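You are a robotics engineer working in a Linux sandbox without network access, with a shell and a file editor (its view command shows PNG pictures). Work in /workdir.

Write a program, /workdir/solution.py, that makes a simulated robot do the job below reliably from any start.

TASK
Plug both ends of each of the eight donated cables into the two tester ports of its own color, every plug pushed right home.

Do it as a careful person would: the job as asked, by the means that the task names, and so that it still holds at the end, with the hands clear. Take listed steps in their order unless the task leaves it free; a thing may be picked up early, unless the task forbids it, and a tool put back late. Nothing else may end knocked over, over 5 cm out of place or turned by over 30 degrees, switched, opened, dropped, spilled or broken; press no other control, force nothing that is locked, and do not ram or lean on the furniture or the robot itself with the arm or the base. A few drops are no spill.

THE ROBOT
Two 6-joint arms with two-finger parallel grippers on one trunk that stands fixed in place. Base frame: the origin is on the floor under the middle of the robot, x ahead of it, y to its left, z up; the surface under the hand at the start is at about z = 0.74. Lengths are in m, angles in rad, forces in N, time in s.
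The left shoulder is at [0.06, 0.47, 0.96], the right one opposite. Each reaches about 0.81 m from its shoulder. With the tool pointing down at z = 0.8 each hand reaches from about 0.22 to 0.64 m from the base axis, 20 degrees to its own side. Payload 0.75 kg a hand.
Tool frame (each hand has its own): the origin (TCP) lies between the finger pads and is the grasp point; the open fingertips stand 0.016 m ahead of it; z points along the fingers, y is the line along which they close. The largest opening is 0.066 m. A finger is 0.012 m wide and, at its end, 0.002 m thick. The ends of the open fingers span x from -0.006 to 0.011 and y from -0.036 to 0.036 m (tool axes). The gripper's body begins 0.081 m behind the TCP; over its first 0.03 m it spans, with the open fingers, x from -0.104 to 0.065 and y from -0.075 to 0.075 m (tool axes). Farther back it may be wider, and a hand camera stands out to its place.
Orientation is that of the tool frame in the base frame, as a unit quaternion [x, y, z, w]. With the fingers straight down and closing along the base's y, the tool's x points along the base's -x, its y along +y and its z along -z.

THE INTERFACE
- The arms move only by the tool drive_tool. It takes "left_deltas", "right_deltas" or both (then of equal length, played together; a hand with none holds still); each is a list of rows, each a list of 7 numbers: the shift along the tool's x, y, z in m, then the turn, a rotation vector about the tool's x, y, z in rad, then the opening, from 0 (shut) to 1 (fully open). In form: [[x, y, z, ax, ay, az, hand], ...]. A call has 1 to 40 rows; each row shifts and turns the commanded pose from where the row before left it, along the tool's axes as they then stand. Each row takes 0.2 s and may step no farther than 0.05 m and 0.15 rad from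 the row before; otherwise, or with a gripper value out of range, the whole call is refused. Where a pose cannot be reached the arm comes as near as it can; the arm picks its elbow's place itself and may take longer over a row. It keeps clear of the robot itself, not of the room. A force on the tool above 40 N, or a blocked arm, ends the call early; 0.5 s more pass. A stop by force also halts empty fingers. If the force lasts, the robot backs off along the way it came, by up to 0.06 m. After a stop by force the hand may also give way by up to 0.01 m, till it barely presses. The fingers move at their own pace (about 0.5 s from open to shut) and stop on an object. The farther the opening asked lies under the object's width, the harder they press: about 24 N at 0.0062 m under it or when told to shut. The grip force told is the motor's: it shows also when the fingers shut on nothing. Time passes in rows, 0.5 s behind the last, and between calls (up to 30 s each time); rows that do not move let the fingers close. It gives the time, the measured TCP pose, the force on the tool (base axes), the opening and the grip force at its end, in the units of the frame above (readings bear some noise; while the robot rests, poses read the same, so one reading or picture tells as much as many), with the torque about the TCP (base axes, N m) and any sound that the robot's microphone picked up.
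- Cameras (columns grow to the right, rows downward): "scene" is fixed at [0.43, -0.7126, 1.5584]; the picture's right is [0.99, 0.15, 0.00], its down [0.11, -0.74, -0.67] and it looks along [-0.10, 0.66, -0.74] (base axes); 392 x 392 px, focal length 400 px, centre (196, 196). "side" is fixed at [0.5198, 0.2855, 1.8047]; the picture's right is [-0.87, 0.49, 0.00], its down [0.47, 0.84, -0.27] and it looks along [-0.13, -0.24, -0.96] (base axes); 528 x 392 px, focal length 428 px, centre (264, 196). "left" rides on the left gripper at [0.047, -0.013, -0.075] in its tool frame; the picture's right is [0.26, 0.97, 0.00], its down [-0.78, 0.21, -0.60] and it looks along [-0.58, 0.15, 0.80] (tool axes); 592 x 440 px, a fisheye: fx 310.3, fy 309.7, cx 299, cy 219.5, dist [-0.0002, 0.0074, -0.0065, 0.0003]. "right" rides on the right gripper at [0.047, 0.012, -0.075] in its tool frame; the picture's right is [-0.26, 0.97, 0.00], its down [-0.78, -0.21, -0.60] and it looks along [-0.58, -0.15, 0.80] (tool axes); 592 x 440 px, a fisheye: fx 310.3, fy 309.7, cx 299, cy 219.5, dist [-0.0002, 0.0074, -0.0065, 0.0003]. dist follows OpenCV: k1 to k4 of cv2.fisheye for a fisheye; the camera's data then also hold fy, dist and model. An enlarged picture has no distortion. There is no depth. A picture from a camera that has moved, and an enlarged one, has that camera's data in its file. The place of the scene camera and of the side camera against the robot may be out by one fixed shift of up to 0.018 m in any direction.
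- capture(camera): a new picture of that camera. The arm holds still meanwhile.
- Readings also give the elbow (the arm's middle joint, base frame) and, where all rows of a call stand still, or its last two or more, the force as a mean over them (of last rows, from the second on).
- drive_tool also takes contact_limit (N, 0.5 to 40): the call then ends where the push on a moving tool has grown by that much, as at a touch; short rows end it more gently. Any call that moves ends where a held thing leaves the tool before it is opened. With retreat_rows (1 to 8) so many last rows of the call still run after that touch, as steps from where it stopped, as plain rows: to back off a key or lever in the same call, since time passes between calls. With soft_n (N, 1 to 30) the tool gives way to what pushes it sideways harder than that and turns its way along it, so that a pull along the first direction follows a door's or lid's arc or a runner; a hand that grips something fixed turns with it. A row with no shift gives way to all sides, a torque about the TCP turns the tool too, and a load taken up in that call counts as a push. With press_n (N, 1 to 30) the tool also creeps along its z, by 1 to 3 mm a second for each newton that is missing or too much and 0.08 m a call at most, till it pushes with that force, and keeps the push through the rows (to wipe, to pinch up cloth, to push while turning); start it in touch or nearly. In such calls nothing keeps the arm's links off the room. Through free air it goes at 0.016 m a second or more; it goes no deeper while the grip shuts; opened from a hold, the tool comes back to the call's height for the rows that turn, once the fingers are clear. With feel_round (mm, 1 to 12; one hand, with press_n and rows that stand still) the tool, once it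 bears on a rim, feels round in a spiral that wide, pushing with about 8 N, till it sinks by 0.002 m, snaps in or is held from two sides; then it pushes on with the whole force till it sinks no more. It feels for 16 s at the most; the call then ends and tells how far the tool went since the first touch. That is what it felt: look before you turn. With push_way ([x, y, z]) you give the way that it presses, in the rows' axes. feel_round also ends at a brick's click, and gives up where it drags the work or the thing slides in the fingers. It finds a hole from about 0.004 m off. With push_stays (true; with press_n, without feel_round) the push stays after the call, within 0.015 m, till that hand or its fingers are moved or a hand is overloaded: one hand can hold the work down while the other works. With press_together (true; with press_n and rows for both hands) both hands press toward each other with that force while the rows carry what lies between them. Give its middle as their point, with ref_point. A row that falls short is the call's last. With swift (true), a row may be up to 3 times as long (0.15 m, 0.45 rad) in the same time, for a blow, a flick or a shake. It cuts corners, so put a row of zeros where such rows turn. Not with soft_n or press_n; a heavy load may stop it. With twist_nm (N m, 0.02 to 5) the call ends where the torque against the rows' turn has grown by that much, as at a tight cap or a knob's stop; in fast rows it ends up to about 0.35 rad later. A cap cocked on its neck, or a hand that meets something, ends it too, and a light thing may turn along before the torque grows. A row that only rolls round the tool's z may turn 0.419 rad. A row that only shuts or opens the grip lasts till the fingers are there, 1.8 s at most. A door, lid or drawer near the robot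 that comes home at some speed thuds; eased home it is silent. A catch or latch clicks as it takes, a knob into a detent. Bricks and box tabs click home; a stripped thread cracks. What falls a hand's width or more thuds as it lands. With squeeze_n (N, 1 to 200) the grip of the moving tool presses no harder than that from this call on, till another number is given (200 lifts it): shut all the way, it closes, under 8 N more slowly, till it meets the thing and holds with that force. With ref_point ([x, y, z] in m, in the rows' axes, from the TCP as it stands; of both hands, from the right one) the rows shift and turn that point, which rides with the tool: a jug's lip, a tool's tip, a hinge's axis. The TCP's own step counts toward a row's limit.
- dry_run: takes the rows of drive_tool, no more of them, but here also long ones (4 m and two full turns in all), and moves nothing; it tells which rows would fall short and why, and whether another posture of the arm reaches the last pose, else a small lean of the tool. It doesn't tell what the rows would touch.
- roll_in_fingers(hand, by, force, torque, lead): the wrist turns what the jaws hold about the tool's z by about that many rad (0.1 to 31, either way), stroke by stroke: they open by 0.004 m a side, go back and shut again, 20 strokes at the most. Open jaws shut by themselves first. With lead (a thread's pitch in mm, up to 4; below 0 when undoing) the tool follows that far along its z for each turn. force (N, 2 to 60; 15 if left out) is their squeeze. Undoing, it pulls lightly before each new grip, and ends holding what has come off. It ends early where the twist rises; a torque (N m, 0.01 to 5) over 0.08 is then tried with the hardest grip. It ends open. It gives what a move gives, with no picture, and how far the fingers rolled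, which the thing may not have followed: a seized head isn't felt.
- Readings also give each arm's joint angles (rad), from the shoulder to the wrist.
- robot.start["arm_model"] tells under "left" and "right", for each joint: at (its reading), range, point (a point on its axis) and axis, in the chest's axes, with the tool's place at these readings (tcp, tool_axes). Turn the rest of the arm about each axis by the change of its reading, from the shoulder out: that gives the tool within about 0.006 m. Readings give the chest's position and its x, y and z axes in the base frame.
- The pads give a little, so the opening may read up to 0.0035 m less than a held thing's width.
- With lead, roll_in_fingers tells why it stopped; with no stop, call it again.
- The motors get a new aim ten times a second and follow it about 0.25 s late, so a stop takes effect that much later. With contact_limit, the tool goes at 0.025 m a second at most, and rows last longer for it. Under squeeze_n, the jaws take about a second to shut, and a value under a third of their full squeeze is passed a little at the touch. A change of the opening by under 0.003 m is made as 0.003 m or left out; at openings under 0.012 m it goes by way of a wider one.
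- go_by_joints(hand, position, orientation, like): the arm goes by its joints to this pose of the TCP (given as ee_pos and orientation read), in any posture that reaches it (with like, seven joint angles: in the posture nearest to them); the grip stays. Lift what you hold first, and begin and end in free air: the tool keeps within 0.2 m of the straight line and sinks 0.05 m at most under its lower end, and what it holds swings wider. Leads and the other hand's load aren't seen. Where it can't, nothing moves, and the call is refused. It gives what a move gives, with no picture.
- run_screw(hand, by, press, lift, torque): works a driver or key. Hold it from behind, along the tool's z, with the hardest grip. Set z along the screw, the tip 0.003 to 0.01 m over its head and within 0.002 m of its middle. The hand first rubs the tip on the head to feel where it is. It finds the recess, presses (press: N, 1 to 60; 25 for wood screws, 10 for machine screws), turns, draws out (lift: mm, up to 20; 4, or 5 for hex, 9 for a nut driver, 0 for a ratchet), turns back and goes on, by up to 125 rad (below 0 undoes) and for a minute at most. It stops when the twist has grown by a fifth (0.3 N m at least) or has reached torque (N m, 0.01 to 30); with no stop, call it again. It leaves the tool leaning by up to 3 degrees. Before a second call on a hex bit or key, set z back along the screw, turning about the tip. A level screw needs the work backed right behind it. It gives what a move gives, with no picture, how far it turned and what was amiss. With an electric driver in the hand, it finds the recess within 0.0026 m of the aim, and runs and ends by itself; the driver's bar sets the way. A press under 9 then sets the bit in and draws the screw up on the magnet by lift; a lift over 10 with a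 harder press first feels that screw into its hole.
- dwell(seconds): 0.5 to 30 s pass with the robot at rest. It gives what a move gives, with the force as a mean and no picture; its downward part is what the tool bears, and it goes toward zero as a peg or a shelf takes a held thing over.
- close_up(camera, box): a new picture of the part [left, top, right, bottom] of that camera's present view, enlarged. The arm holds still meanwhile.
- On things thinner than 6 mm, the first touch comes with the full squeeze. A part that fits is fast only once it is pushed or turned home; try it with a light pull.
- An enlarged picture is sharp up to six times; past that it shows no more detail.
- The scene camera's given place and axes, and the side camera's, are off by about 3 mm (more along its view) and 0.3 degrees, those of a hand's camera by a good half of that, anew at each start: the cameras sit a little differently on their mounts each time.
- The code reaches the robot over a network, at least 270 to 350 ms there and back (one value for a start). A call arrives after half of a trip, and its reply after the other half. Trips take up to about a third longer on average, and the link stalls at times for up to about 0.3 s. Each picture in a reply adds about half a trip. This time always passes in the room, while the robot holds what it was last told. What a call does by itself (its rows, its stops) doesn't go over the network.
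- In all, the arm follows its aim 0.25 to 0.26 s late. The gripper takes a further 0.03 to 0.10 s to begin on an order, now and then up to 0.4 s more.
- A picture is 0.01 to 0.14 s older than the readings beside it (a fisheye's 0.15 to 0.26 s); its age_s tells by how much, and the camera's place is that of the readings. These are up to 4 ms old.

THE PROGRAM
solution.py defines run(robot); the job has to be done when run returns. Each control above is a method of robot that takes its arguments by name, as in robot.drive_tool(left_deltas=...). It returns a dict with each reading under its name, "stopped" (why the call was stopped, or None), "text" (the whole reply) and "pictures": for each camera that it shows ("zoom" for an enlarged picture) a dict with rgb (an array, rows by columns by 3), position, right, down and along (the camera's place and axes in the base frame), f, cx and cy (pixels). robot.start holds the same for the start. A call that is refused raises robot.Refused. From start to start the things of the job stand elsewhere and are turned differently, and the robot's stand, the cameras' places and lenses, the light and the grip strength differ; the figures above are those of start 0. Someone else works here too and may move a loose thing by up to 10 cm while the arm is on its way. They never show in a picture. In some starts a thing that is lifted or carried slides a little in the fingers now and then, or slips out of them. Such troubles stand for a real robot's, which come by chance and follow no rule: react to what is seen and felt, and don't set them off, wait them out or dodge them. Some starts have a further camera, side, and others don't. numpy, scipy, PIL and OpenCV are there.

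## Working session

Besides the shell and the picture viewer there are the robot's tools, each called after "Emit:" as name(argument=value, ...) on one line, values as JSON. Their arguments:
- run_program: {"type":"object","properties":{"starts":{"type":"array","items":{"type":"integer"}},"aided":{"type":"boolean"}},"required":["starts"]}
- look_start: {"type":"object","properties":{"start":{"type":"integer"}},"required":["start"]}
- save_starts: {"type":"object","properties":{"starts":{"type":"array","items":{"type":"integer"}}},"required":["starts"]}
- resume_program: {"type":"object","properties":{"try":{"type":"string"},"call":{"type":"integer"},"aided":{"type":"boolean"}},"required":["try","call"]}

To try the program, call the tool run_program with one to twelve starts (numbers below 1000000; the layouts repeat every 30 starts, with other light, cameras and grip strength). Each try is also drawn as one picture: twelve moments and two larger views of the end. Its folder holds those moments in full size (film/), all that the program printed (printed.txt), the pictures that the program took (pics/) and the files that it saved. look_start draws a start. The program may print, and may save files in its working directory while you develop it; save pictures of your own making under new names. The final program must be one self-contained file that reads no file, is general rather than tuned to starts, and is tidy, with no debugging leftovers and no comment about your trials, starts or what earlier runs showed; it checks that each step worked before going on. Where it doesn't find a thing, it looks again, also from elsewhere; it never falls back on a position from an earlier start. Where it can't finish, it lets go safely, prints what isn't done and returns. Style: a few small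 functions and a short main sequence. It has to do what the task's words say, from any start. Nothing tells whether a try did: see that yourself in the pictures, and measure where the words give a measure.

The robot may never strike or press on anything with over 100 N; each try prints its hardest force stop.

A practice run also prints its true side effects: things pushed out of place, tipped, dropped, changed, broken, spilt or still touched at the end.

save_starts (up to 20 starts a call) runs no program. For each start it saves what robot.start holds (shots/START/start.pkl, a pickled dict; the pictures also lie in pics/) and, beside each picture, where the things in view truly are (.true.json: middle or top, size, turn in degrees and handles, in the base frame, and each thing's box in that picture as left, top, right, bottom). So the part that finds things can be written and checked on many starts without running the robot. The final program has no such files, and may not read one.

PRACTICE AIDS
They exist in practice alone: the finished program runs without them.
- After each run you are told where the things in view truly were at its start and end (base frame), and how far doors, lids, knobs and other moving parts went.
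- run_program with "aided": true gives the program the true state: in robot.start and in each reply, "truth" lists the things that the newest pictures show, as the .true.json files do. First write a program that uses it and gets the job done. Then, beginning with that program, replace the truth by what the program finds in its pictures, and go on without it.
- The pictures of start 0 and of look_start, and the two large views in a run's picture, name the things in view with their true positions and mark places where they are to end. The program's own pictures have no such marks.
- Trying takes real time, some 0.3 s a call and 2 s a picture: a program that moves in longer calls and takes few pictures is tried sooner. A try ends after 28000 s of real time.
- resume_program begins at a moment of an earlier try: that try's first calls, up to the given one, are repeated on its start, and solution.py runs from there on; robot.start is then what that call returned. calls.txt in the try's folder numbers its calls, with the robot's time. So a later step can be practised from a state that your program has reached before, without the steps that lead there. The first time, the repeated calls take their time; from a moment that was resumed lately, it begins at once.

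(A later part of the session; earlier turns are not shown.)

```bash
cd /workdir && cat src/e_plan.py src/f_act.py
```

```text
# ---------------------------------------------------------------- planning

Plug = namedtuple("Plug", "colour kind where")
Port = namedtuple("Port", "colour side")
TILTS = np.radians([0, 5, 10, 15, 20, 25, 30, 35, 40, 45])
LANE_HALF, LOOP_X, BACK_X = 0.05, -0.19, -0.215


def port_pose(port):
    return pose([0, panel_y(port.colour) + port.side * PORT_OFFSET, PORT_Z])


def port_kind(port):
    return PORT_KINDS[port.colour][port.side < 0]


def seated(port, depth=None, roll=0.0):
    """The pose of a port's plug with its tip this deep in; right home if no depth is given."""
    tip = port_kind(port).tip
    return port_pose(port) @ pose([(tip if depth is None else depth) - tip - HALF_BODY, 0, 0], turn("x", roll))


def heading(where):
    return np.arctan2(where[1, 0], where[0, 0])


def unrolled(where):
    return pose(where[:3, 3], turn("z", heading(where)) @ turn("y", -np.arcsin(where[2, 0])))


def roll_of(where):
    """The turn about the plug's own axis, within a quarter turn either way."""
    return np.arctan(where[2, 1] / (where[2, 2] or 1e-9))


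def hold(tilt, along=-0.002):
    """The tool's pose in the frame of a plug that lies between the pads."""
    return tool_pose([along, 0, 0], 0, tilt) @ pose(-PAD)


def grip_pose(where, tilt, along=-0.002):
    tool = unrolled(where) @ hold(tilt, along)
    return shifted(tool, UP * max(0, 0.0015 - carry(tool, FINGER_TIPS)[:, 2].min()))


def in_lane(points, colour):
    """Whether a plug there would lie under this colour's cable once that is plugged in."""
    return (abs(points[..., 1] - panel_y(colour)) < LANE_HALF) & (points[..., 0] > LOOP_X)


def port_efforts(hand, port):
    """For each tilt of the fingers, the least effort of pushing the plug in and the roll that gives it."""
    rolls = np.radians([0, -12, 12, -24, 24] if port_kind(port).round else [0])
    return [min((hand.effort(seated(port, None, roll) @ hold(tilt)) + 6 * abs(roll) + 3 * abs(tilt - 0.4), roll)
                for roll in rolls) for tilt in TILTS]


def plan_insertion(hand, where, efforts):
    """The effort, tilt and roll with which this hand best takes a plug and pushes it in."""
    return min((max(effort, 0.75 * hand.effort(grip_pose(where, tilt))) + 0.2 * effort, tilt, roll)
               if effort < np.inf else (np.inf, tilt, roll) for tilt, (effort, roll) in zip(TILTS, efforts))


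def plan_handling(hand, *places):
    """The effort and tilt with which this hand best takes a plug, or lays it down, at all these places."""
    return min((max(hand.effort(grip_pose(where, tilt)) for where in places) + 3 * abs(tilt - 0.25), tilt)
               for tilt in TILTS)


def crowding(table, where, x_range, y_range):
    """How many square millimetres either side of a plug's axis other things take up."""
    return 4 * table.read(table.things, carry(where, np.pad(patch(x_range, y_range, True), ((0, 0), (0, 1))))).sum()


# ---------------------------------------------------------------- handling a plug

RESTING = [0.005, 0.005, 1e-4, 1e-4, 1e-4, 0.15]
LOOSE = [0.005, 0.005, 0.003, 0.3, 0.15, 0.15]
LIFT = 0.018


def identify(zoom, plug):
    """The kind and exact pose that fit the picture best, and how well; lying flat is preferred."""
    fits = []
    for kind in dict.fromkeys(PORT_KINDS[plug.colour]):
        trials = [(0, RESTING, 0.06)] + [(roll, LOOSE, 0) for roll in ((0,) if kind.round else (0, -0.7, 0.7, 1.57))]
        for roll, slack, bonus in trials:
            height = max(abs(np.sin(roll)) * kind.width, np.cos(roll) * kind.height) / 2
            start = pose([*plug.where[:2, 3], height], turn("z", heading(plug.where)) @ turn("x", roll))
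            where, share = fit_plug(zoom, plug.colour, kind, start, slack, (0.005, 0.003, 0.0015, 0.001))
            fits.append((share + bonus, Plug(plug.colour, kind, unrolled(where) if kind.round else where)))
    print("  fits", np.round([f[0] for f in fits], 2))  #DEV
    return max(fits, key=lambda fit: fit[0])


def inspect(hand, plug):
    """Looks at a plug from just above it; gives it as it truly lies and what lies around it."""
    hovers = [shifted(tool_pose(plug.where[:3, 3], heading(plug.where) * share, tilt) @ pose([0, 0, -0.08]),
                      UP * 0.08 * (1 - np.cos(tilt))) for share in (1, 0.5, 0) for tilt in TILTS]
    costs = [hand.effort(hover) + 5 * (i // len(TILTS)) + 8 * abs(TILTS[i % len(TILTS)] - 0.25) for i, hover in enumerate(hovers)]
    if min(costs) == np.inf:
        raise Setback("out of reach")
    hand.opening = 0.05
    hand.travel(hovers[np.argmin(costs)])
    table = TableMap(hand.look())
    share, plug = identify(hand.look_at(plug.where[:3, 3], 0.036), plug)
    print("  inspect", plug.kind.name, fmt(plug.where), "share %.2f" % share)  #DEV
    draw(plug.kind, plug.where)  #DEV
    if share < 0.4:
        raise Setback("no plug there")
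    return plug, table


def pick(hand, plug, tilt, table, exact=False):
    """Takes a plug by its body; gives its pose in the tool's frame."""
    half = 500 * plug.kind.width
    crowds = {along: crowding(table, plug.where, (1000 * along - 8, 1000 * along + 6), (half + 2, half + 8))
              for along in (-0.002, -0.005, 0.001, -0.008)}
    along = min(crowds, key=lambda a: crowds[a] + 4000 * abs(a + 0.002))
    tool = grip_pose(plug.where, tilt, along)
    above = tool @ pose([0, 0, -0.019])
    hand.opening = plug.kind.width + 0.009
    hand.move(tool @ pose([0, 0, -0.06]), tool @ pose([0, 0, -0.03]))
    lead, _ = hand.arrive(above, tool[:3, 2], 0.0008, 3)
    hand.follow(hand.angles_for(tool) + lead, stride=0.005, soft_n=30)
    print("  at grip", fmt(inverse(tool) @ hand.pose), "crowd", *crowds.values())  #DEV
    hand.grip(0.0)
    print("  width %.1f of %.1f" % (1000 * hand.width, 1000 * plug.kind.width))  #DEV
    if abs(hand.width + 0.0011 - plug.kind.width) > 0.0008:
        raise Setback("the fingers don't hold the plug by its sides")
    held = inverse(hand.pose) @ unrolled(plug.where)
    pitch = np.arctan2(-held[2, 0], -held[0, 0])
    held = pose(held[:3, 3] * (1, 0, 1), FINGERS_DOWN @ turn("y", -pitch))
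    return measure(hand, plug, held, [0.003, 0.001, 1e-4, 0.003, 0.005, 0.003]) if exact else held


def measure(hand, plug, held, slack):
    """Where the plug sits between the fingers now."""
    expected = hand.pose @ held
    zoom = hand.look_at(expected[:3, 3], 0.03)
    where, share = fit_plug(zoom, plug.colour, plug.kind, expected, slack, (0.003, 0.0015, 0.001), "ends")
    draw(plug.kind, expected, where)  #DEV
    print("  measure", fmt(inverse(expected) @ where), "share %.2f" % share)  #DEV
    return inverse(hand.pose) @ where if share > 0.2 else held


def route(hand, held, goal, shut_lanes):
    """Tool poses that bring a held plug low over the table to goal, round the back of plugged cables."""
    start = hand.pose @ held
    ways = [at_height(start, max(start[2, 3] + 0.008, goal[2, 3]))]
    line = np.linspace(start[:3, 3], goal[:3, 3], 30)[5:]
    if any(in_lane(line, colour).any() for colour in shut_lanes) and start[0, 3] < LOOP_X:
        ways.append(pose([start[0, 3], *goal[1:3, 3]], goal[:3, :3]))
    return [way @ inverse(held) for way in ways + [goal]]


def let_go(hand, opening):
    hand.grip(opening)
    hand.move(hand.pose @ pose([0, 0, -0.02]), at_height(hand.pose @ pose([0, 0, -0.03]), max(TRAVEL_Z, hand.pose[2, 3] + 0.04)))


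def lay(hand, plug, held, place, shut_lanes):
    hand.move(*route(hand, held, shifted(place, UP * LIFT), shut_lanes), shifted(place, UP * 0.0005) @ inverse(held),
              stride=0.015)
    let_go(hand, plug.kind.width + 0.008)


def tip_offset(hand, port, held):
    """Where the held plug's tip is, from the mouth of its port."""
    return carry(inverse(port_pose(port)) @ hand.pose @ held, [HALF_BODY + port_kind(port).tip, 0, 0])


def push(hand, port, held, roll, lead, most):
    """Pushes straight in, by short steps and with growing force, till the plug snaps home or sticks."""
    force, trim, aside = 0.0, np.zeros(6), np.zeros(3)
    tip, trace = port_kind(port).tip, ""
    for _ in range(60):
        depth = tip_offset(hand, port, held)[0]
        here, ahead = (hand.angles_for(shifted(seated(port, d, roll), aside) @ inverse(held)) for d in (depth, depth + 0.0015))
        trim = 0.8 * trim + 0.5 * (here - hand.angles)
        way = hand.read[:3, :3] @ hand.pose[0, :3]
        strain = force * way @ hand.chain.forward(here)[1][:3] / STIFFNESS
        stopped = hand.command(ahead + lead + trim + strain, stride=0.003, soft_n=30)
        gained = tip_offset(hand, port, held)[0] - depth
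        trace += " %.1f,%.1f,%.1f@%d/%d" % (*(1000 * tip_offset(hand, port, held)), force, np.linalg.norm(hand.force))  #DEV
        limit = most if depth > 0.002 else 6
        if hand.snapped or stopped or force >= limit or depth > tip + 0.003:
            break
        force = np.clip(force + 1500 * (0.0015 - gained), 0, limit)
    print("  push", trace, "tip", np.round(1000 * tip_offset(hand, port, held), 1), "SNAP" if hand.snapped else "no", stopped or "")  #DEV
    hand.command(hand.angles_for(shifted(seated(port, depth + gained, roll), aside) @ inverse(held)) + SAG + trim,
                 stride=0.003, soft_n=30)


def insert(hand, plug, held, port, roll, shut_lanes):
    """Brings a held plug to its port and pushes it home."""
    low = at_height(seated(port, -0.025 if held[2, 0] < 0.5 else -0.045), 0.021)
    hand.move(*route(hand, held, low, shut_lanes), stride=0.015)
    for attempt in range(4):
        hand.look()
        held = measure(hand, plug, held, [0.0005, 0.0003, 0.0005, 0.003, 0.1, 0.003])
        hand.move(seated(port, -0.02, roll) @ inverse(held))
        hand.snapped = False
        lead, _ = hand.arrive(seated(port, -0.003 if attempt else -0.006, roll) @ inverse(held), FORWARD, 0.0004)
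        if attempt and not plug.kind.round:
            hand.drive([np.zeros(6)] * 2, press_n=4, feel_round=3, push_way=[float(v) for v in hand.pose[0, :3]])
            print("  felt", np.round(1000 * tip_offset(hand, port, held), 1), hand.snapped, hand.reply["stopped"])  #DEV
        if not hand.snapped:
            push(hand, port, held, roll, lead, 27)
        if hand.snapped:
            return let_go(hand, plug.kind.width + 0.008)
        hand.move(seated(port, -0.015, roll) @ inverse(held), low @ inverse(held), stride=0.006)
    raise Setback("the plug won't go in")
```

```bash
cd /workdir && cat src/g_job.py src/y_dev.py; cat tools/t_port.py; cat tools/pics.py; cat tools/dev.py
```

```text
# ---------------------------------------------------------------- the job

ORDER = (0, 1, 2, 7, 6, 5, 3, 4)
PORTS = [Port(colour, side) for colour in range(8) for side in (1, -1)]


class Bench:
    """The two hands, the ports that are filled and what was last seen on the table."""

    def __init__(self, robot):
        self.hands = [Hand(robot, "left"), Hand(robot, "right")]
        self.filled, self.plugs, self.tables = set(), [], []

    def use(self, hand):
        for other in self.hands:
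            if other is not hand and not other.parked:
                other.travel(tool_pose([-0.2, self.middle() + 0.33 * other.sign, 0.25]))
                other.parked = True
        return hand

    def hand_near(self, y):
        return self.hands[int(y < self.middle())]

    def middle(self):
        """Where the robot's middle plane meets the tester."""
        return np.mean([carry(hand.calibration.origin(), [0.4, 0, TABLE_Z])[1] for hand in self.hands])

    def shut_lanes(self, but=None):
        return {port.colour for port in self.filled} - {but}

    def open_ports(self, colour):
        return [port for port in PORTS if port.colour == colour and port not in self.filled]

    def loose(self, colour):
        return [plug for plug in self.plugs if plug.colour == colour]


def calibrate(bench):
    """Each hand looks at the tester from several places, which shows how its arm's readings are off."""
    for hand in bench.hands:
        bench.use(hand)
        for x, y, z, yaw in ((-0.25, 0.3, 0.2, 0), (-0.25, 0.18, 0.18, 0.26), (-0.25, 0.05, 0.18, -0.17),
                             (-0.13, 0.1, 0.11, 0.17), (-0.12, 0.28, 0.1, -0.17)):
            hand.move(tool_pose([x, bench.middle() + hand.sign * y, z], hand.sign * yaw, 0.3))
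            hand.look()


def survey(bench, colour):
    """Finds the loose plugs around a colour's ports, looking farther afield till that colour's are all seen."""
    bench.tables, sightings = [], []
    lane = np.clip(panel_y(colour), -0.28, 0.28)
    for count, (x, aside) in enumerate(((-0.25, 0), (-0.15, 0), (-0.2, 0.12), (-0.2, -0.12), (-0.2, 0.3), (-0.2, -0.3))):
        y = np.clip(lane + aside, -0.38, 0.38)
        hand = bench.use(bench.hand_near(y))
        hand.opening = FULL_OPENING
        hand.travel(min((tool_pose([x, y, 0.19], 0, tilt) for tilt in TILTS[:6]), key=lambda tool: hand.effort(tool) // 35))
        bench.tables.append(TableMap(hand.look()))
        sightings += [(score, c, where) for c in range(8) if bench.open_ports(c)
                      for score, where in spot_plugs(bench.tables[-1], c)]
        bench.plugs = []
        for score, c, where in sorted(sightings, key=lambda sighting: -sighting[0]):
            known = bench.loose(c)
            if (score > (1.0 if count < 3 else 0.85) and len(known) < len(bench.open_ports(c))
                    and all(np.linalg.norm(where[:2, 3] - other.where[:2, 3]) > 0.013 for other in known)):
                bench.plugs.append(Plug(c, PORT_KINDS[c][0], where))
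        if count and len(bench.loose(colour)) == len(bench.open_ports(colour)):
            break
    print(" survey", count + 1, *["%s(%d %d %d)" % (COLOURS[p.colour][:3], *(1000 * p.where[:2, 3]), np.degrees(heading(p.where))) for p in sorted(bench.plugs, key=lambda p: p.colour) if abs(p.where[1, 3] - lane) < 0.2])  #DEV


def free_places(bench, plug, wish, shut_lanes):
    """Places where a plug can be laid down, the best first."""
    points = np.mgrid[BACK_X - 0.015:-0.09:0.0075, -0.42:0.421:0.0075].reshape(2, -1).T
    cost = np.linalg.norm(points - wish, axis=1)
    for table in bench.tables:
        others = cv2.blur((table.things & (table.labels != plug.colour)).astype(np.float32), (33, 45))
        cost += 0.3 * table.read(others, points) / len(bench.tables)
    for colour in shut_lanes:
        cost[in_lane(points + (0.02, 0), colour) | in_lane(points + (0, 0.012), colour) | in_lane(points - (0, 0.012), colour)] = np.inf
    for other in bench.plugs:
        if other.colour != plug.colour or np.linalg.norm(other.where[:2, 3] - plug.where[:2, 3]) > 0.012:
            cost[np.all(abs(points - other.where[:2, 3]) < (0.055, 0.033), axis=1)] = np.inf
    return [pose([*points[i], plug.kind.height / 2]) for i in np.argsort(cost)[:400] if cost[i] < np.inf]


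def relocate(bench, plug, wish, shut_lanes, port=None):
    """Lays a plug down near the wished place; with a port, where it can be taken to that port from."""
    hand = bench.use(min(bench.hands, key=lambda h: min(plan_handling(h, plug.where)[0], 60)
                         + min(plan_handling(h, pose([*wish, 0.006]))[0], 45)))
    plug, table = inspect(hand, plug)
    for place in free_places(bench, plug, wish, shut_lanes)[::2]:
        effort, tilt = plan_handling(hand, plug.where, place)
        if plan_handling(hand, place)[0] < 40 and effort < 70 and (port is None or inserter(bench, place, port)):
            print("  to", fmt(place)[:2], hand.side, "tilt %d" % np.degrees(tilt))  #DEV
            return lay(hand, plug, pick(hand, plug, tilt, table), place, bench.shut_lanes(plug.colour))
    raise Setback("no place to lay the plug")


def inserter(bench, where, port):
    """The hand that can take a plug from there and push it into the port with ease, if there is one."""
    options = [(plan_insertion(hand, where, bench.efforts[hand.side, port])[0], hand) for hand in bench.hands]
    effort, hand = min(options, key=lambda option: option[0])
    easiest = min(min(bench.efforts[h.side, port])[0] for h in bench.hands)
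    return hand if effort < 1.2 * max(31, easiest + 3) else None


def plug_in(bench, plug, port):
    hand = inserter(bench, plug.where, port)
    if hand is None:
        return relocate(bench, plug, (-0.16, port_pose(port)[1, 3]), bench.shut_lanes(plug.colour), port)
    plug, table = inspect(bench.use(hand), plug)
    if plug.kind != port_kind(port):
        port = Port(port.colour, -port.side)
    effort, tilt, roll = plan_insertion(hand, plug.where, bench.efforts[hand.side, port])
    print("  insert", port, hand.side, "effort %.0f tilt %d roll %d" % (effort, np.degrees(tilt), np.degrees(roll)))  #DEV
    if port in bench.filled or effort == np.inf:
        raise Setback("the plug can't be taken to its port")
    insert(hand, plug, pick(hand, plug, tilt, table, True), port, roll, bench.shut_lanes(plug.colour))
    bench.filled.add(port)


def next_step(bench, colour, done):
    """Does the one thing that this cable needs next."""
    survey(bench, colour)
    outward = 1 if panel_y(colour) > 0 else -1
    mine = sorted(bench.loose(colour), key=lambda plug: -outward * plug.where[1, 3])
    port = max(bench.open_ports(colour), key=lambda port: outward * port.side)
    in_the_way = [plug for plug in bench.plugs if plug.colour != colour and in_lane(plug.where[:3, 3], colour)]
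    if not mine:
        raise Setback("the plug can't be found")
    if in_the_way and done["cleared"] < 5:
        done["cleared"] += 1
        plug = max(in_the_way, key=lambda plug: plug.where[0, 3])
        print(" clear", COLOURS[plug.colour])  #DEV
        return relocate(bench, plug, (BACK_X, plug.where[1, 3]), bench.shut_lanes() | {colour})
    room = 0.05 if colour + outward in bench.shut_lanes() else 0.08
    wish = (-0.14, port_pose(port)[1, 3] - outward * room)
    if len(mine) == 2 and outward * (mine[1].where[1, 3] - wish[1]) > 0.02 and not done["spread"]:
        done["spread"] += 1
        print(" spread")  #DEV
        return relocate(bench, mine[1], (min(mine[1].where[0, 3], -0.1), wish[1]), bench.shut_lanes(colour))
    plug_in(bench, mine[0], port)


def recover(bench):
    """Sets down whatever a hand still holds and takes the hands up out of the way."""
    for hand in bench.hands:
        for _ in range(3):
            try:
                if not hand.opening and hand.width > 0.003 and hand.pose[2, 3] > 0.03:
                    back = shifted(hand.pose, FORWARD * min(0, -0.09 - hand.pose[0, 3]))
                    hand.move(back, at_height(back, 0.024), stride=0.01)
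                if hand.pose[2, 3] < TRAVEL_Z - 0.02:
                    let_go(hand, min(max(hand.width + 0.006, 0.02), FULL_OPENING))
                if hand.angles[4] < 0 or abs(hand.angles[3]) > 1.7:
                    hand.move(at_height(hand.pose, 0.2))
                    hand.straighten(tool_pose([-0.2, bench.middle() + 0.33 * hand.sign, 0.25]))
                break
            except Setback:
                hand.grip(min(hand.width + 0.008, FULL_OPENING))


def plug_cable(bench, colour):
    done, setbacks = {"cleared": 0, "spread": 0}, 0
    for _ in range(16):
        if not bench.open_ports(colour) or setbacks > 2:
            return
        print(COLOURS[colour], "t=%d" % max(h.reply["time_s"] for h in bench.hands), mark(bench))  #DEV
        try:
            next_step(bench, colour, done)
        except Setback as reason:
            print("  SETBACK", reason)  #DEV
            setbacks += 1
            recover(bench)


def run(robot):
    bench = Bench(robot)
    calibrate(bench)
    bench.efforts = {(hand.side, port): port_efforts(hand, port) for hand in bench.hands for port in PORTS}
    for colour in LOG.get('order', ORDER):
        plug_cable(bench, colour)
    bench.use(None)
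    print("open:", [port for port in PORTS if port not in bench.filled])


# DEV
import pickle, time
np.set_printoptions(precision=2, suppress=True, linewidth=200)
LOG = {"pics": {}, "calls": 0, "t0": time.time()}


def fmt(T):
    return np.round(np.r_[T[:3, 3] * 1000, np.degrees(Rotation.from_matrix(T[:3, :3]).as_euler("xyz"))], 1)


def mark(bench):
    robots = [h.robot for h in bench.hands]
    for h in bench.hands:
        h.robot = None
    tables, bench.tables = bench.tables, []
    views = [h.view for h in bench.hands]
    import copy
    for h in bench.hands:
        h.view = copy.copy(h.view); h.view.rgb = None; h.reply = {k: v for k, v in h.reply.items() if k != "pictures"}
    state = pickle.dumps(bench)
    for h, v in zip(bench.hands, views):
        h.view = v
    bench.tables = tables
    for h, r in zip(bench.hands, robots):
        h.robot = r
    import zlib
    open("state_%d.z" % LOG["calls"], "wb").write(zlib.compress(state, 1))
    pickle.dump(LOG, open("log.pkl", "wb"))
    return "call %d real %d" % (LOG["calls"], time.time() - LOG["t0"])


class Counted:
    def __init__(self, robot):
        self.robot, self.start = robot, robot.start

    def __getattr__(self, name):
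        def call(**kw):
            LOG["calls"] += 1
            return getattr(self.robot, name)(**kw)
        return call


def logged(method):
    def wrapped(hand, *args):
        view = method(hand, *args)
        LOG["pics"][LOG["calls"]] = dict(pose=view.pose, tool=hand.pose, gains=view.gains, side=hand.side, kind=method.__name__, args=args)
        return view
    return wrapped


def draw(kind, *wheres):
    LOG["pics"][max(LOG["pics"])]["draw"] = [(kind, w, c) for w, c in zip(wheres[::-1], ((0, 255, 255), (255, 0, 255)))]


_drive = Hand.drive


def drive(hand, steps, **options):
    before = hand.angles
    out = _drive(hand, steps, **options)
    LOG.setdefault("drives", []).append(dict(call=LOG["calls"], side=hand.side, before=before, aim=hand.chain.solve(hand.aim, hand.angles)[0],
        angles=hand.angles, force=hand.force, options=options, rows=len(steps), t=hand.reply["time_s"], real=time.time(), pose=hand.pose, width=hand.width, stopped=out))
    return out


Hand.drive = drive
Hand.look, Hand.look_at = logged(Hand.look), logged(Hand.look_at)
_run = run


def run(robot):
    try:
        _run(Counted(robot))
    finally:
        pickle.dump(LOG, open("log.pkl", "wb"))
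import sys; sys.path[:0]=['/workdir','/workdir/tools']
from dev import *
from core import *
def port_fit(v,port):
    k=port_kind(port); best=(0,0)
    for d in (k.tip-0.001,k.tip-0.005):
        w,sh=fit_plug(v,port.colour,k,seated(port,d),[0.004,4e-4,4e-4,1e-3,0.01,0.01],(0.003,0.002,0.0015),"rear")
        best=max(best,(sh,w[0,3]+HALF_BODY))
    return best
for run,lo,hi in (('017',130,500),('019_start2',87,260),('019_start0',200,500)):
  for n,e in pictures(run).items():
    if lo<n<hi and e[1]['kind']=='look' and e[1]['tool'][2,3]>0.17 and e[1]['tool'][0,3]>-0.18:
        v=view_of(e); y=e[1]['tool'][1,3]
        print(run,n,*['%s%+d %.2f/%4.1f |'%(COLOURS[p.colour][:3],p.side,port_fit(v,p)[0],1000*port_fit(v,p)[1]) for p in PORTS if abs(port_pose(p)[1,3]-y)<0.13])
"""usage: pics.py run first-last|a,b,c [zoom|full|all] [cols] [height] -> v/a.png"""
import sys; sys.path[:0]=['/workdir','/workdir/tools']
from dev import *
import core
P=pictures(sys.argv[1]); want=set()
for part in sys.argv[2].split(','):
    a=[int(x) for x in part.split('-')]; want|=set(range(a[0],a[-1]+1))
which=sys.argv[3] if len(sys.argv)>3 else 'all'; cols=int(sys.argv[4]) if len(sys.argv)>4 else 4; h=int(sys.argv[5]) if len(sys.argv)>5 else 300
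ims=[]
for n,(f,e) in P.items():
    if n in want and (which=='all' or (which=='zoom')==('zoom' in f)):
        im=np.array(Image.open(f).convert('RGB')); k=h/im.shape[0]; im=cv2.resize(im,None,fx=k,fy=k,interpolation=cv2.INTER_AREA)
        for kind,where,col in e.get('draw',[]):
            for p in core.outline(view_of((f,e)),kind,where,60)[1]: cv2.circle(im,(int(p[0]*k),int(p[1]*k)),1,col,-1)
        cv2.putText(im,str(n),(3,15),0,0.5,(0,255,255),1); ims.append(im)
save(grid(ims,cols),'v/a.png'); print(len(ims))
import json, numpy as np, cv2, glob, pickle
from PIL import Image
np.set_printoptions(precision=4,suppress=True,linewidth=170)
def load(path):
    path=path.replace('.png','')
    d=json.load(open(path+'.json')); d={k:(np.array(v) if isinstance(v,list) else v) for k,v in d.items()}
    d['rgb']=np.array(Image.open(path+'.png').convert('RGB')); return d
def save(a,path,scale=1):
    a=np.asarray(a)
    if a.dtype!=np.uint8: a=np.clip(a*(255 if a.max()<=1.5 else 1),0,255).astype(np.uint8)
    if scale!=1: a=cv2.resize(a,None,fx=scale,fy=scale,interpolation=cv2.INTER_CUBIC if scale>1 else cv2.INTER_AREA)
    Image.fromarray(a).save(path)
def grid(ims,cols):
    ims=[np.dstack([i]*3) if i.ndim==2 else i for i in ims]
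    h=max(i.shape[0] for i in ims); w=max(i.shape[1] for i in ims)
    M=np.zeros((h*((len(ims)+cols-1)//cols),w*cols,3),np.uint8)
    for k,i in enumerate(ims): M[(k//cols)*h:(k//cols)*h+i.shape[0],(k%cols)*w:(k%cols)*w+i.shape[1]]=i
    return M
def pictures(run):
    """call number -> (file, log entry)"""
    run=sorted(glob.glob('/workdir/runs/%s*'%run))[0]
    log=pickle.load(open(run+'/log.pkl','rb'))
    files=[f for f in sorted(glob.glob(run+'/pics/*.png'),key=lambda f:int(f.split('/')[-1].split('_')[0])) if not f.split('/')[-1].startswith('000_')]
    keys=sorted(log['pics'])
    if len(files)>len(keys)+3: files=files[-len(keys):]
    return {k:(f,log['pics'][k]) for k,f in zip(keys,files)}
def view_of(entry):
    import core
    f,e=entry; v=core.View(load(f),e['gains']); v.pose=e['pose']; return v
```

View /workdir/v/over0.png

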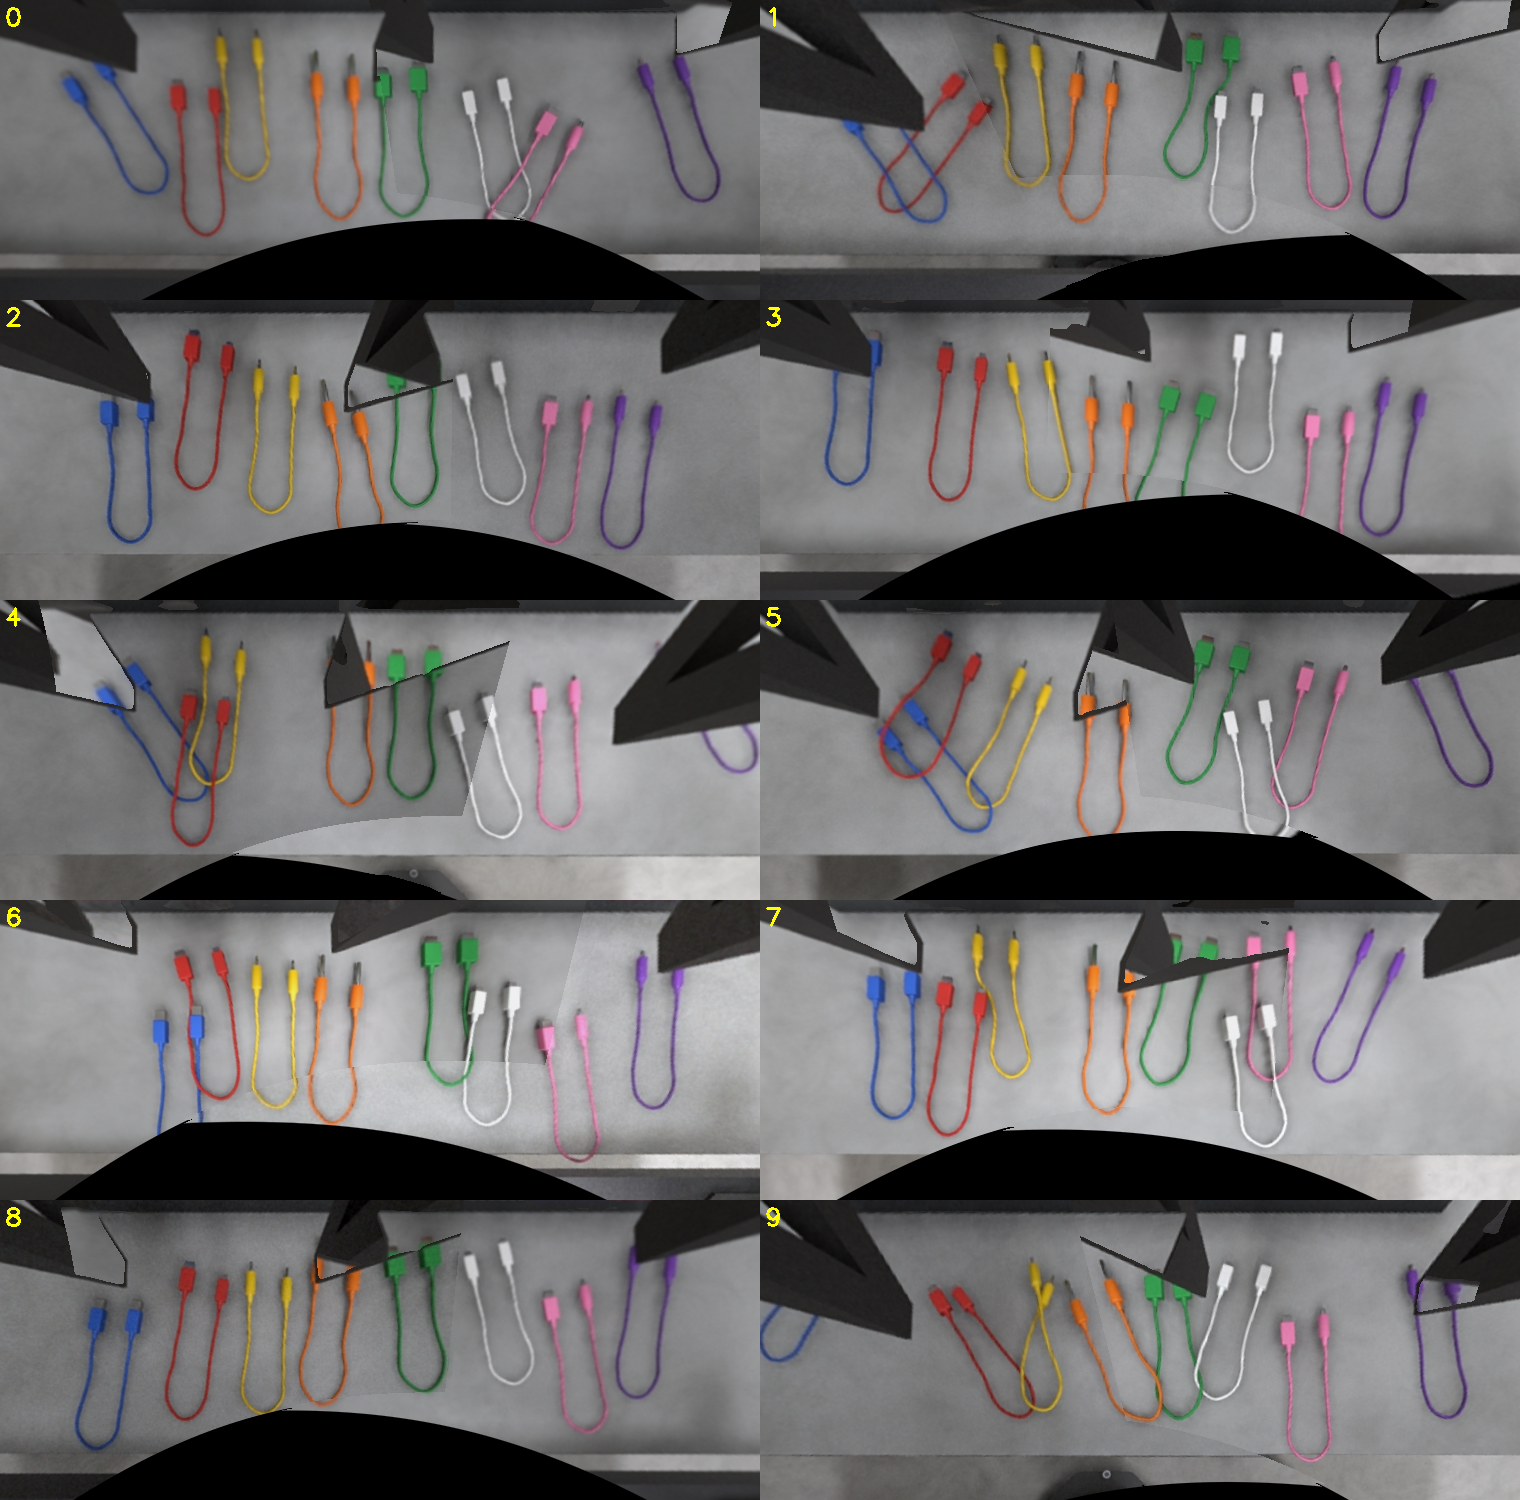

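```bash
cd /workdir && ls runs runs/017* runs/019_start2 | head -80; cut -c1-260 runs/017*/printed.txt | grep -v "arrive" | head -150
```

```text
runs:
003_start0
004_start0
005_start0
006_start0
006_start1
007_start0
008_start0
009_start0
009_start7
010_start2
011_start2
012_start2
013_start2
014_start2
015_start2
016_start2
017_start8
018_start8
019_start0
019_start2
019_start3
020_start2

runs/017_start8:
calls.txt
film
film.png
log.pkl
pics
printed.txt
solution.py
state_131.z
state_147.z
state_186.z
state_22.z
state_222.z
state_238.z
state_276.z
state_350.z
state_357.z
state_358.z
state_374.z
state_39.z
state_390.z
state_432.z
state_467.z
state_482.z
state_497.z
state_510.z
state_532.z
state_54.z
state_547.z
state_562.z
state_577.z
state_593.z
state_609.z
state_625.z
state_636.z
state_647.z
state_90.z

runs/019_start2:
calls.txt
film
film.png
log.pkl
pics
printed.txt
solution.py
state_180.z
state_196.z
state_22.z
state_235.z
state_283.z
state_284.z
state_285.z
state_39.z
state_87.z
state_98.z
red t=36 call 22 real 33
 survey 2 red(-84 240 -7) red(-99 196 -7) blu(-136 305 -7) blu(-133 352 -7) yel(-87 160 -7) yel(-96 115 -7)
 clear blue
  fits [0.94 0.88 0.63 0.7  0.79]
  inspect network [-136.8  350.4    6.8    0.     0.   -10.2] share 0.94
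  to [-215.   352.5] left tilt 0
  at grip [-0.5  0.4 -0.6 -0.1 -0.1 -0.4] crowd [np.int64(0), np.int64(0), np.int64(0), np.int64(0)]
  width 13.9 of 15.0
red t=70 call 39 real 66
 survey 2 red(-84 240 -7) red(-97 196 -7) blu(-168 305 15) blu(-204 353 15) yel(-96 117 0) yel(-88 160 -7)
 clear blue
  fits [0.94 0.88 0.57 0.62 0.74]
  inspect network [-173.3  304.3    6.8    0.     0.    12.8] share 0.94
  to [-215.   307.5] left tilt 0
  at grip [-0.   0.1 -0.2 -0.2  0.  -0.2] crowd [np.int64(0), np.int64(0), np.int64(0), np.int64(0)]
  width 13.9 of 15.0
red t=96 call 54 real 93
 survey 2 red(-84 240 -7) red(-98 195 -15) blu(-208 303 0) blu(-206 354 7) yel(-96 115 -7) yel(-88 160 -7)
  fits [0.94 0.88 0.6  0.84 0.6  0.55 0.66 0.68 0.62 0.61]
  inspect USB-A [-86.5 239.8   5.3   0.    0.   -9.7] share 0.94
  insert Port(colour=0, side=1) left effort 26 tilt 20 roll 0
  at grip [ 0.4 -0.4  0.3 -0.2  0.4  0.1] crowd [np.int64(0), np.int64(0), np.int64(0), np.int64(0)]
  width 15.9 of 17.0
  measure [ 2.  -0.  -0.2  0.  -1.  -0. ] share 0.39
  push  -2.2@0/8 -0.3@0/7 0.7@0/11 0.7@0/8 0.8@3/13 2.4@5/13 2.6@5/14 4.0@6/16 4.3@7/20 4.6@8/22 6.3@10/17 7.4@10/24 9.4@10/23 tip [ 9.4  0.1 -0. ] SNAP 
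red t=151 call 90 real 170
 survey 2 red(-52 180 -37) blu(-208 303 0) blu(-209 354 7) yel(-89 160 -7) yel(-93 115 -7)
  fits [0.29 0.47 0.61 0.78 0.6  0.94 0.88 0.66 0.68 0.71]
  inspect USB-C [-56.1 182.    5.1   0.    0.  -43.5] share 0.94
  insert Port(colour=0, side=-1) left effort 26 tilt 20 roll 0
  at grip [ 0.4  0.3 -0.6  0.2  0.2 -0.3] crowd [np.int64(0), np.int64(0), np.int64(0), np.int64(0)]
  width 12.8 of 14.0
  measure [ 1.4  0.4 -0.2  0.  -1.3 -0. ] share 0.37
  push  -1.8@0/3 -1.0@0/8 -0.6@1/8 0.2@2/10 0.2@3/15 0.3@5/14 0.3@6/15 tip [ 0.3 -0.4  0.2] no 
  measure [-0.4  0.  -0.   0.  -0.2  0. ] share 0.35
  felt [ 2.4  0.2 -1. ] False None
  push  6.5@0/11 tip [ 6.5  0.3 -1. ] SNAP 
blue t=233 call 131 real 293
 survey 2 blu(-209 305 7) blu(-207 354 7) yel(-87 160 0) yel(-95 117 0) ora(-72 76 -15) ora(-84 32 -7)
 spread
  fits [0.94 0.89 0.79 0.79 0.82]
  inspect network [-211.6  305.6    6.8   -0.    -0.     4.3] share 0.94
  to [-215.  150.] left tilt 5
  at grip [ 0.8  0.7 -0.3  0.1  0.2 -0.2] crowd [np.int64(0), np.int64(0), np.int64(0), np.int64(0)]
  width 13.9 of 15.0
blue t=264 call 147 real 328
 survey 2 blu(-207 336 45) blu(-186 153 -29) yel(-88 160 0) yel(-95 115 -7) ora(-72 75 -15) ora(-83 31 -15)
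  fits [0.94 0.88 0.73 0.76 0.78]
  inspect network [-208.4  334.3    6.8    0.     0.    42. ] share 0.94
  insert Port(colour=1, side=1) left effort 27 tilt 25 roll 0
  at grip [-0.3  0.5  0.   0.1 -0.   0. ] crowd [np.int64(0), np.int64(4), np.int64(0), np.int64(0)]
  width 13.9 of 15.0
  measure [ 0.3  0.1 -0.3  0.  -1.   0. ] share 0.38
  push  1.0@0/13 2.3@1/9 3.6@2/8 4.0@2/11 4.6@4/12 6.5@5/7 6.7@4/11 6.8@6/17 7.0@8/18 7.2@10/16 8.3@12/17 8.4@13/23 8.7@15/28 10.5@17/24 13.9@16/25 tip [13.9  0.2 -0.6] SNAP 
blue t=329 call 186 real 426
 survey 2 blu(-186 143 -82) yel(-88 160 0) yel(-96 115 0) ora(-72 76 -7) ora(-83 31 -7)
  fits [0.73 0.83 0.69 0.79 0.7 ]
  inspect network [-187.6  144.1    5.8    3.7   -3.5  -85.2] share 0.83
  insert Port(colour=1, side=-1) left effort 28 tilt 29 roll 0
  at grip [ 1.8 -1.7  0.4 -0.1  0.4 -0.1] crowd [np.int64(0), np.int64(0), np.int64(0), np.int64(0)]
  width 13.9 of 15.0
  measure [ 1.   0.4  0.1  0.1  1.9 -0. ] share 0.43
  push  3.7@0/9 4.4@0/11 6.6@1/6 6.8@0/5 7.2@2/9 7.7@3/12 7.8@5/12 8.3@7/14 8.6@8/17 9.4@10/16 10.4@11/19 12.9@12/16 tip [12.9  0.4 -1.3] SNAP 
yellow t=391 call 222 real 522
 survey 2 yel(-87 160 0) yel(-93 115 0) gre(-65 -16 7) ora(-73 77 -7) ora(-83 32 -7)
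 spread
  fits [0.91 0.85]
  inspect small jack [-98.2 116.4   6.2   0.   -0.   -1.1] share 0.91
  to [-102.5  112.5] left tilt 40
  at grip [-0.1 -0.4  0.8  0.  -0.1 -0.1] crowd [np.int64(0), np.int64(0), np.int64(0), np.int64(0)]
  width 11.0 of 12.2
yellow t=419 call 238 real 551
 survey 2 yel(-75 123 0) yel(-81 162 0) gre(-65 -19 0) ora(-84 33 -7) ora(-70 76 -7)
  fits [0.92 0.86]
  inspect small jack [-85.  162.9   6.2  -0.   -0.   -2.2] share 0.92
  insert Port(colour=2, side=1) left effort 29 tilt 40 roll 0
  at grip [ 0.6 -0.8 -0.6 -0.1  0.  -0.1] crowd [np.int64(0), np.int64(0), np.int64(0), np.int64(0)]
  width 11.0 of 12.2
  measure [-1.5  0.2  1.2  0.  -0.5  0. ] share 0.29
  push  1.5@0/10 2.9@0/12 3.1@0/13 3.2@2/10 4.0@4/12 4.4@5/13 4.6@6/17 5.6@8/20 5.6@9/20 5.6@11/23 5.6@14/29 5.8@16/31 5.8@18/29 15.3@20/20 tip [15.3  0.1  2.8] SNAP 
yellow t=482 call 276 real 633
 survey 2 yel(-41 100 -15) gre(-65 -16 7) ora(-73 77 -7) ora(-84 32 -7)
  fits [0.74 0.76]
  inspect small jack [-46.5 102.1   7.8   0.    0.3 -16.7] share 0.76
  insert Port(colour=2, side=-1) left effort 32 tilt 40 roll -12
  at grip [ 0.1 -1.   0.4 -0.1  0.3  0.1] crowd [np.int64(0), np.int64(0), np.int64(0), np.int64(0)]
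  width 11.0 of 12.2
  measure [-1.3  0.3 -0.5 -0.  -0.3  0. ] share 0.31
  push  -0.1@0/18 0.0@1/11 0.3@3/11 0.5@5/14 0.6@6/11 tip [ 0.6 -0.8 -4.2] no 
  measure [-1.3 -0.2 -0.2 -0.   9.3 -0.1] share 0.40
  felt [-0.   5.7 -1.2] False None
  push  -0.0@0/21 -0.2@2/17 0.2@4/16 0.2@6/16 tip [ 0.2 -4.6  3.5] no 
  measure [ -1.5   0.1   1.4  -0.  -16.1   0. ] share 0.20
  felt [ 5.6  9.2 -3.9] False None
  push  9.4@0/14 10.8@0/16 11.8@0/11 12.0@0/15 13.3@2/15 13.6@3/12 18.3@4/14 20.1@0/16 tip [20.1 -0.2  0.1] no 
  measure [ 3.  -0.4 -1.4 -0.  -0.6  0. ] share 0.12
  felt [21.3 -8.8 -0.6] False None
  push  22.6@0/3 tip [ 22.6 -10.   -1.8] no stopped in row 6 (left hand): the force on the tool passed its limit at 40 N (the readings are from after the stop); the commanded pose is now the measured one
  SETBACK the plug won't go in
yellow t=662 call 350 real 955
 survey 2 yel(-34 82 -89) ora(-80 78 -7) ora(-87 33 -7)
  fits [0.8  0.78]
  inspect small jack [-35.7  82.2   6.2   0.   -0.  -90. ] share 0.80
  SETBACK no place to lay the plug
yellow t=674 call 357 real 974
  SETBACK stopped in row 2 (left hand): the force on the tool passed its limit at 46 N (the readings are from after the stop); the commanded pose is now the measured one
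pink t=682 call 358 real 979
 survey 2 whi(-80 -115 15) pur(-66 -362 -7) pur(-54 -318 -7) pin(-120 -214 7) pin(-102 -256 7)
 clear purple
  fits [0.91 0.85]
  inspect barrel [ -58.8 -317.4    6.5   -0.    -0.    -6.6] share 0.91
  to [-215. -315.] right tilt 20
  at grip [-0.6  0.5  0.1  0.  -0.  -0.1] crowd [np.int64(0), np.int64(0), np.int64(0), np.int64(0)]
  width 11.3 of 12.8
pink t=713 call 374 real 1015
 survey 2 pur(-149 -362 22) pur(-201 -304 37) pin(-120 -214 7) pin(-105 -257 7)
 clear purple
  fits [0.92 0.87]
  inspect barrel [-152.1 -362.8    6.5    0.    -0.    25. ] share 0.92
  to [-215. -360.] right tilt 0
  at grip [-0.   0.7 -0.  -0.1 -0.  -0.2] crowd [np.int64(0), np.int64(0), np.int64(0), np.int64(0)]
  width 11.6 of 12.8
pink t=741 call 390 real 1044
 survey 2 pur(-213 -358 0) pur(-201 -301 15) pin(-120 -213 7) pin(-106 -257 7)
  fits [0.44 0.2  0.82 0.72 0.69 0.91 0.85]
  inspect barrel [-107.7 -256.4    6.5    0.    -0.    10.5] share 0.91
  insert Port(colour=7, side=-1) right effort 27 tilt 14 roll 0
  at grip [-0.6  0.4  0.   0.1 -0.1  0.1] crowd [np.int64(0), np.int64(0), np.int64(0), np.int64(0)]
  width 11.6 of 12.8
  measure [-0.2  1.1  1.2 -0.   0.7 -0. ] share 0.26
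  push  -3.1@0/6 -0.0@1/6 1.3@0/8 1.8@0/11 2.5@1/11 2.9@2/12 3.7@4/18 4.4@5/14 4.8@6/20 5.0@8/19 5.5@10/22 5.9@11/28 6.0@13/27 6.3@15/32 6.8@17/25 7.1@18/31 8.4@20/33 12.3@21/27 tip [12.3  0.3  0.3] SNAP 
pink t=807 call 432 real 1134
 survey 2 whi(-80 -115 15) pur(-214 -359 0) pur(-202 -303 7) pin(-107 -212 59)
  fits [0.94 0.88 0.68 0.66 0.63 0.43 0.14]
  inspect USB-A [-109.3 -214.1    5.5    0.     0.    59.3] share 0.94
  insert Port(colour=7, side=1) right effort 26 tilt 14 roll 0
  at grip [ 0.1  0.6 -0.1  0.2  0.   0.1] crowd [np.int64(0), np.int64(0), np.int64(0), np.int64(0)]
  width 15.9 of 17.0
  measure [ 1.8  0.7  0.3 -0.  -0.5  0. ] share 0.40
  push  -2.3@0/7 -1.1@0/5 0.8@0/8 1.6@0/9 2.3@1/10 2.8@2/12 3.2@3/15 4.0@5/17 4.8@6/19 5.1@7/21 7.2@9/17 8.4@8/22 tip [8.4 0.4 0.2] SNAP 
purple t=863 call 467 real 1206
 survey 2 whi(-50 -156 15) pur(-213 -359 0) pur(-203 -304 7)
 spread
  fits [0.93 0.87]
  inspect barrel [-204.9 -302.8    6.5    0.    -0.    11.6] share 0.93
  to [-200. -165.] right tilt 0
  at grip [ 2.1  1.   0.6 -0.1  0.5 -0.2] crowd [np.int64(0), np.int64(0), np.int64(0), np.int64(0)]
  width 11.6 of 12.8
purple t=891 call 482 real 1241
 survey 2 whi(-50 -156 15) pur(-212 -352 -37) pur(-195 -166 22)
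```

```bash
cd /workdir && python3 tools/pics.py 017 245-345,400-425 zoom 4 400
```

```text
8
```

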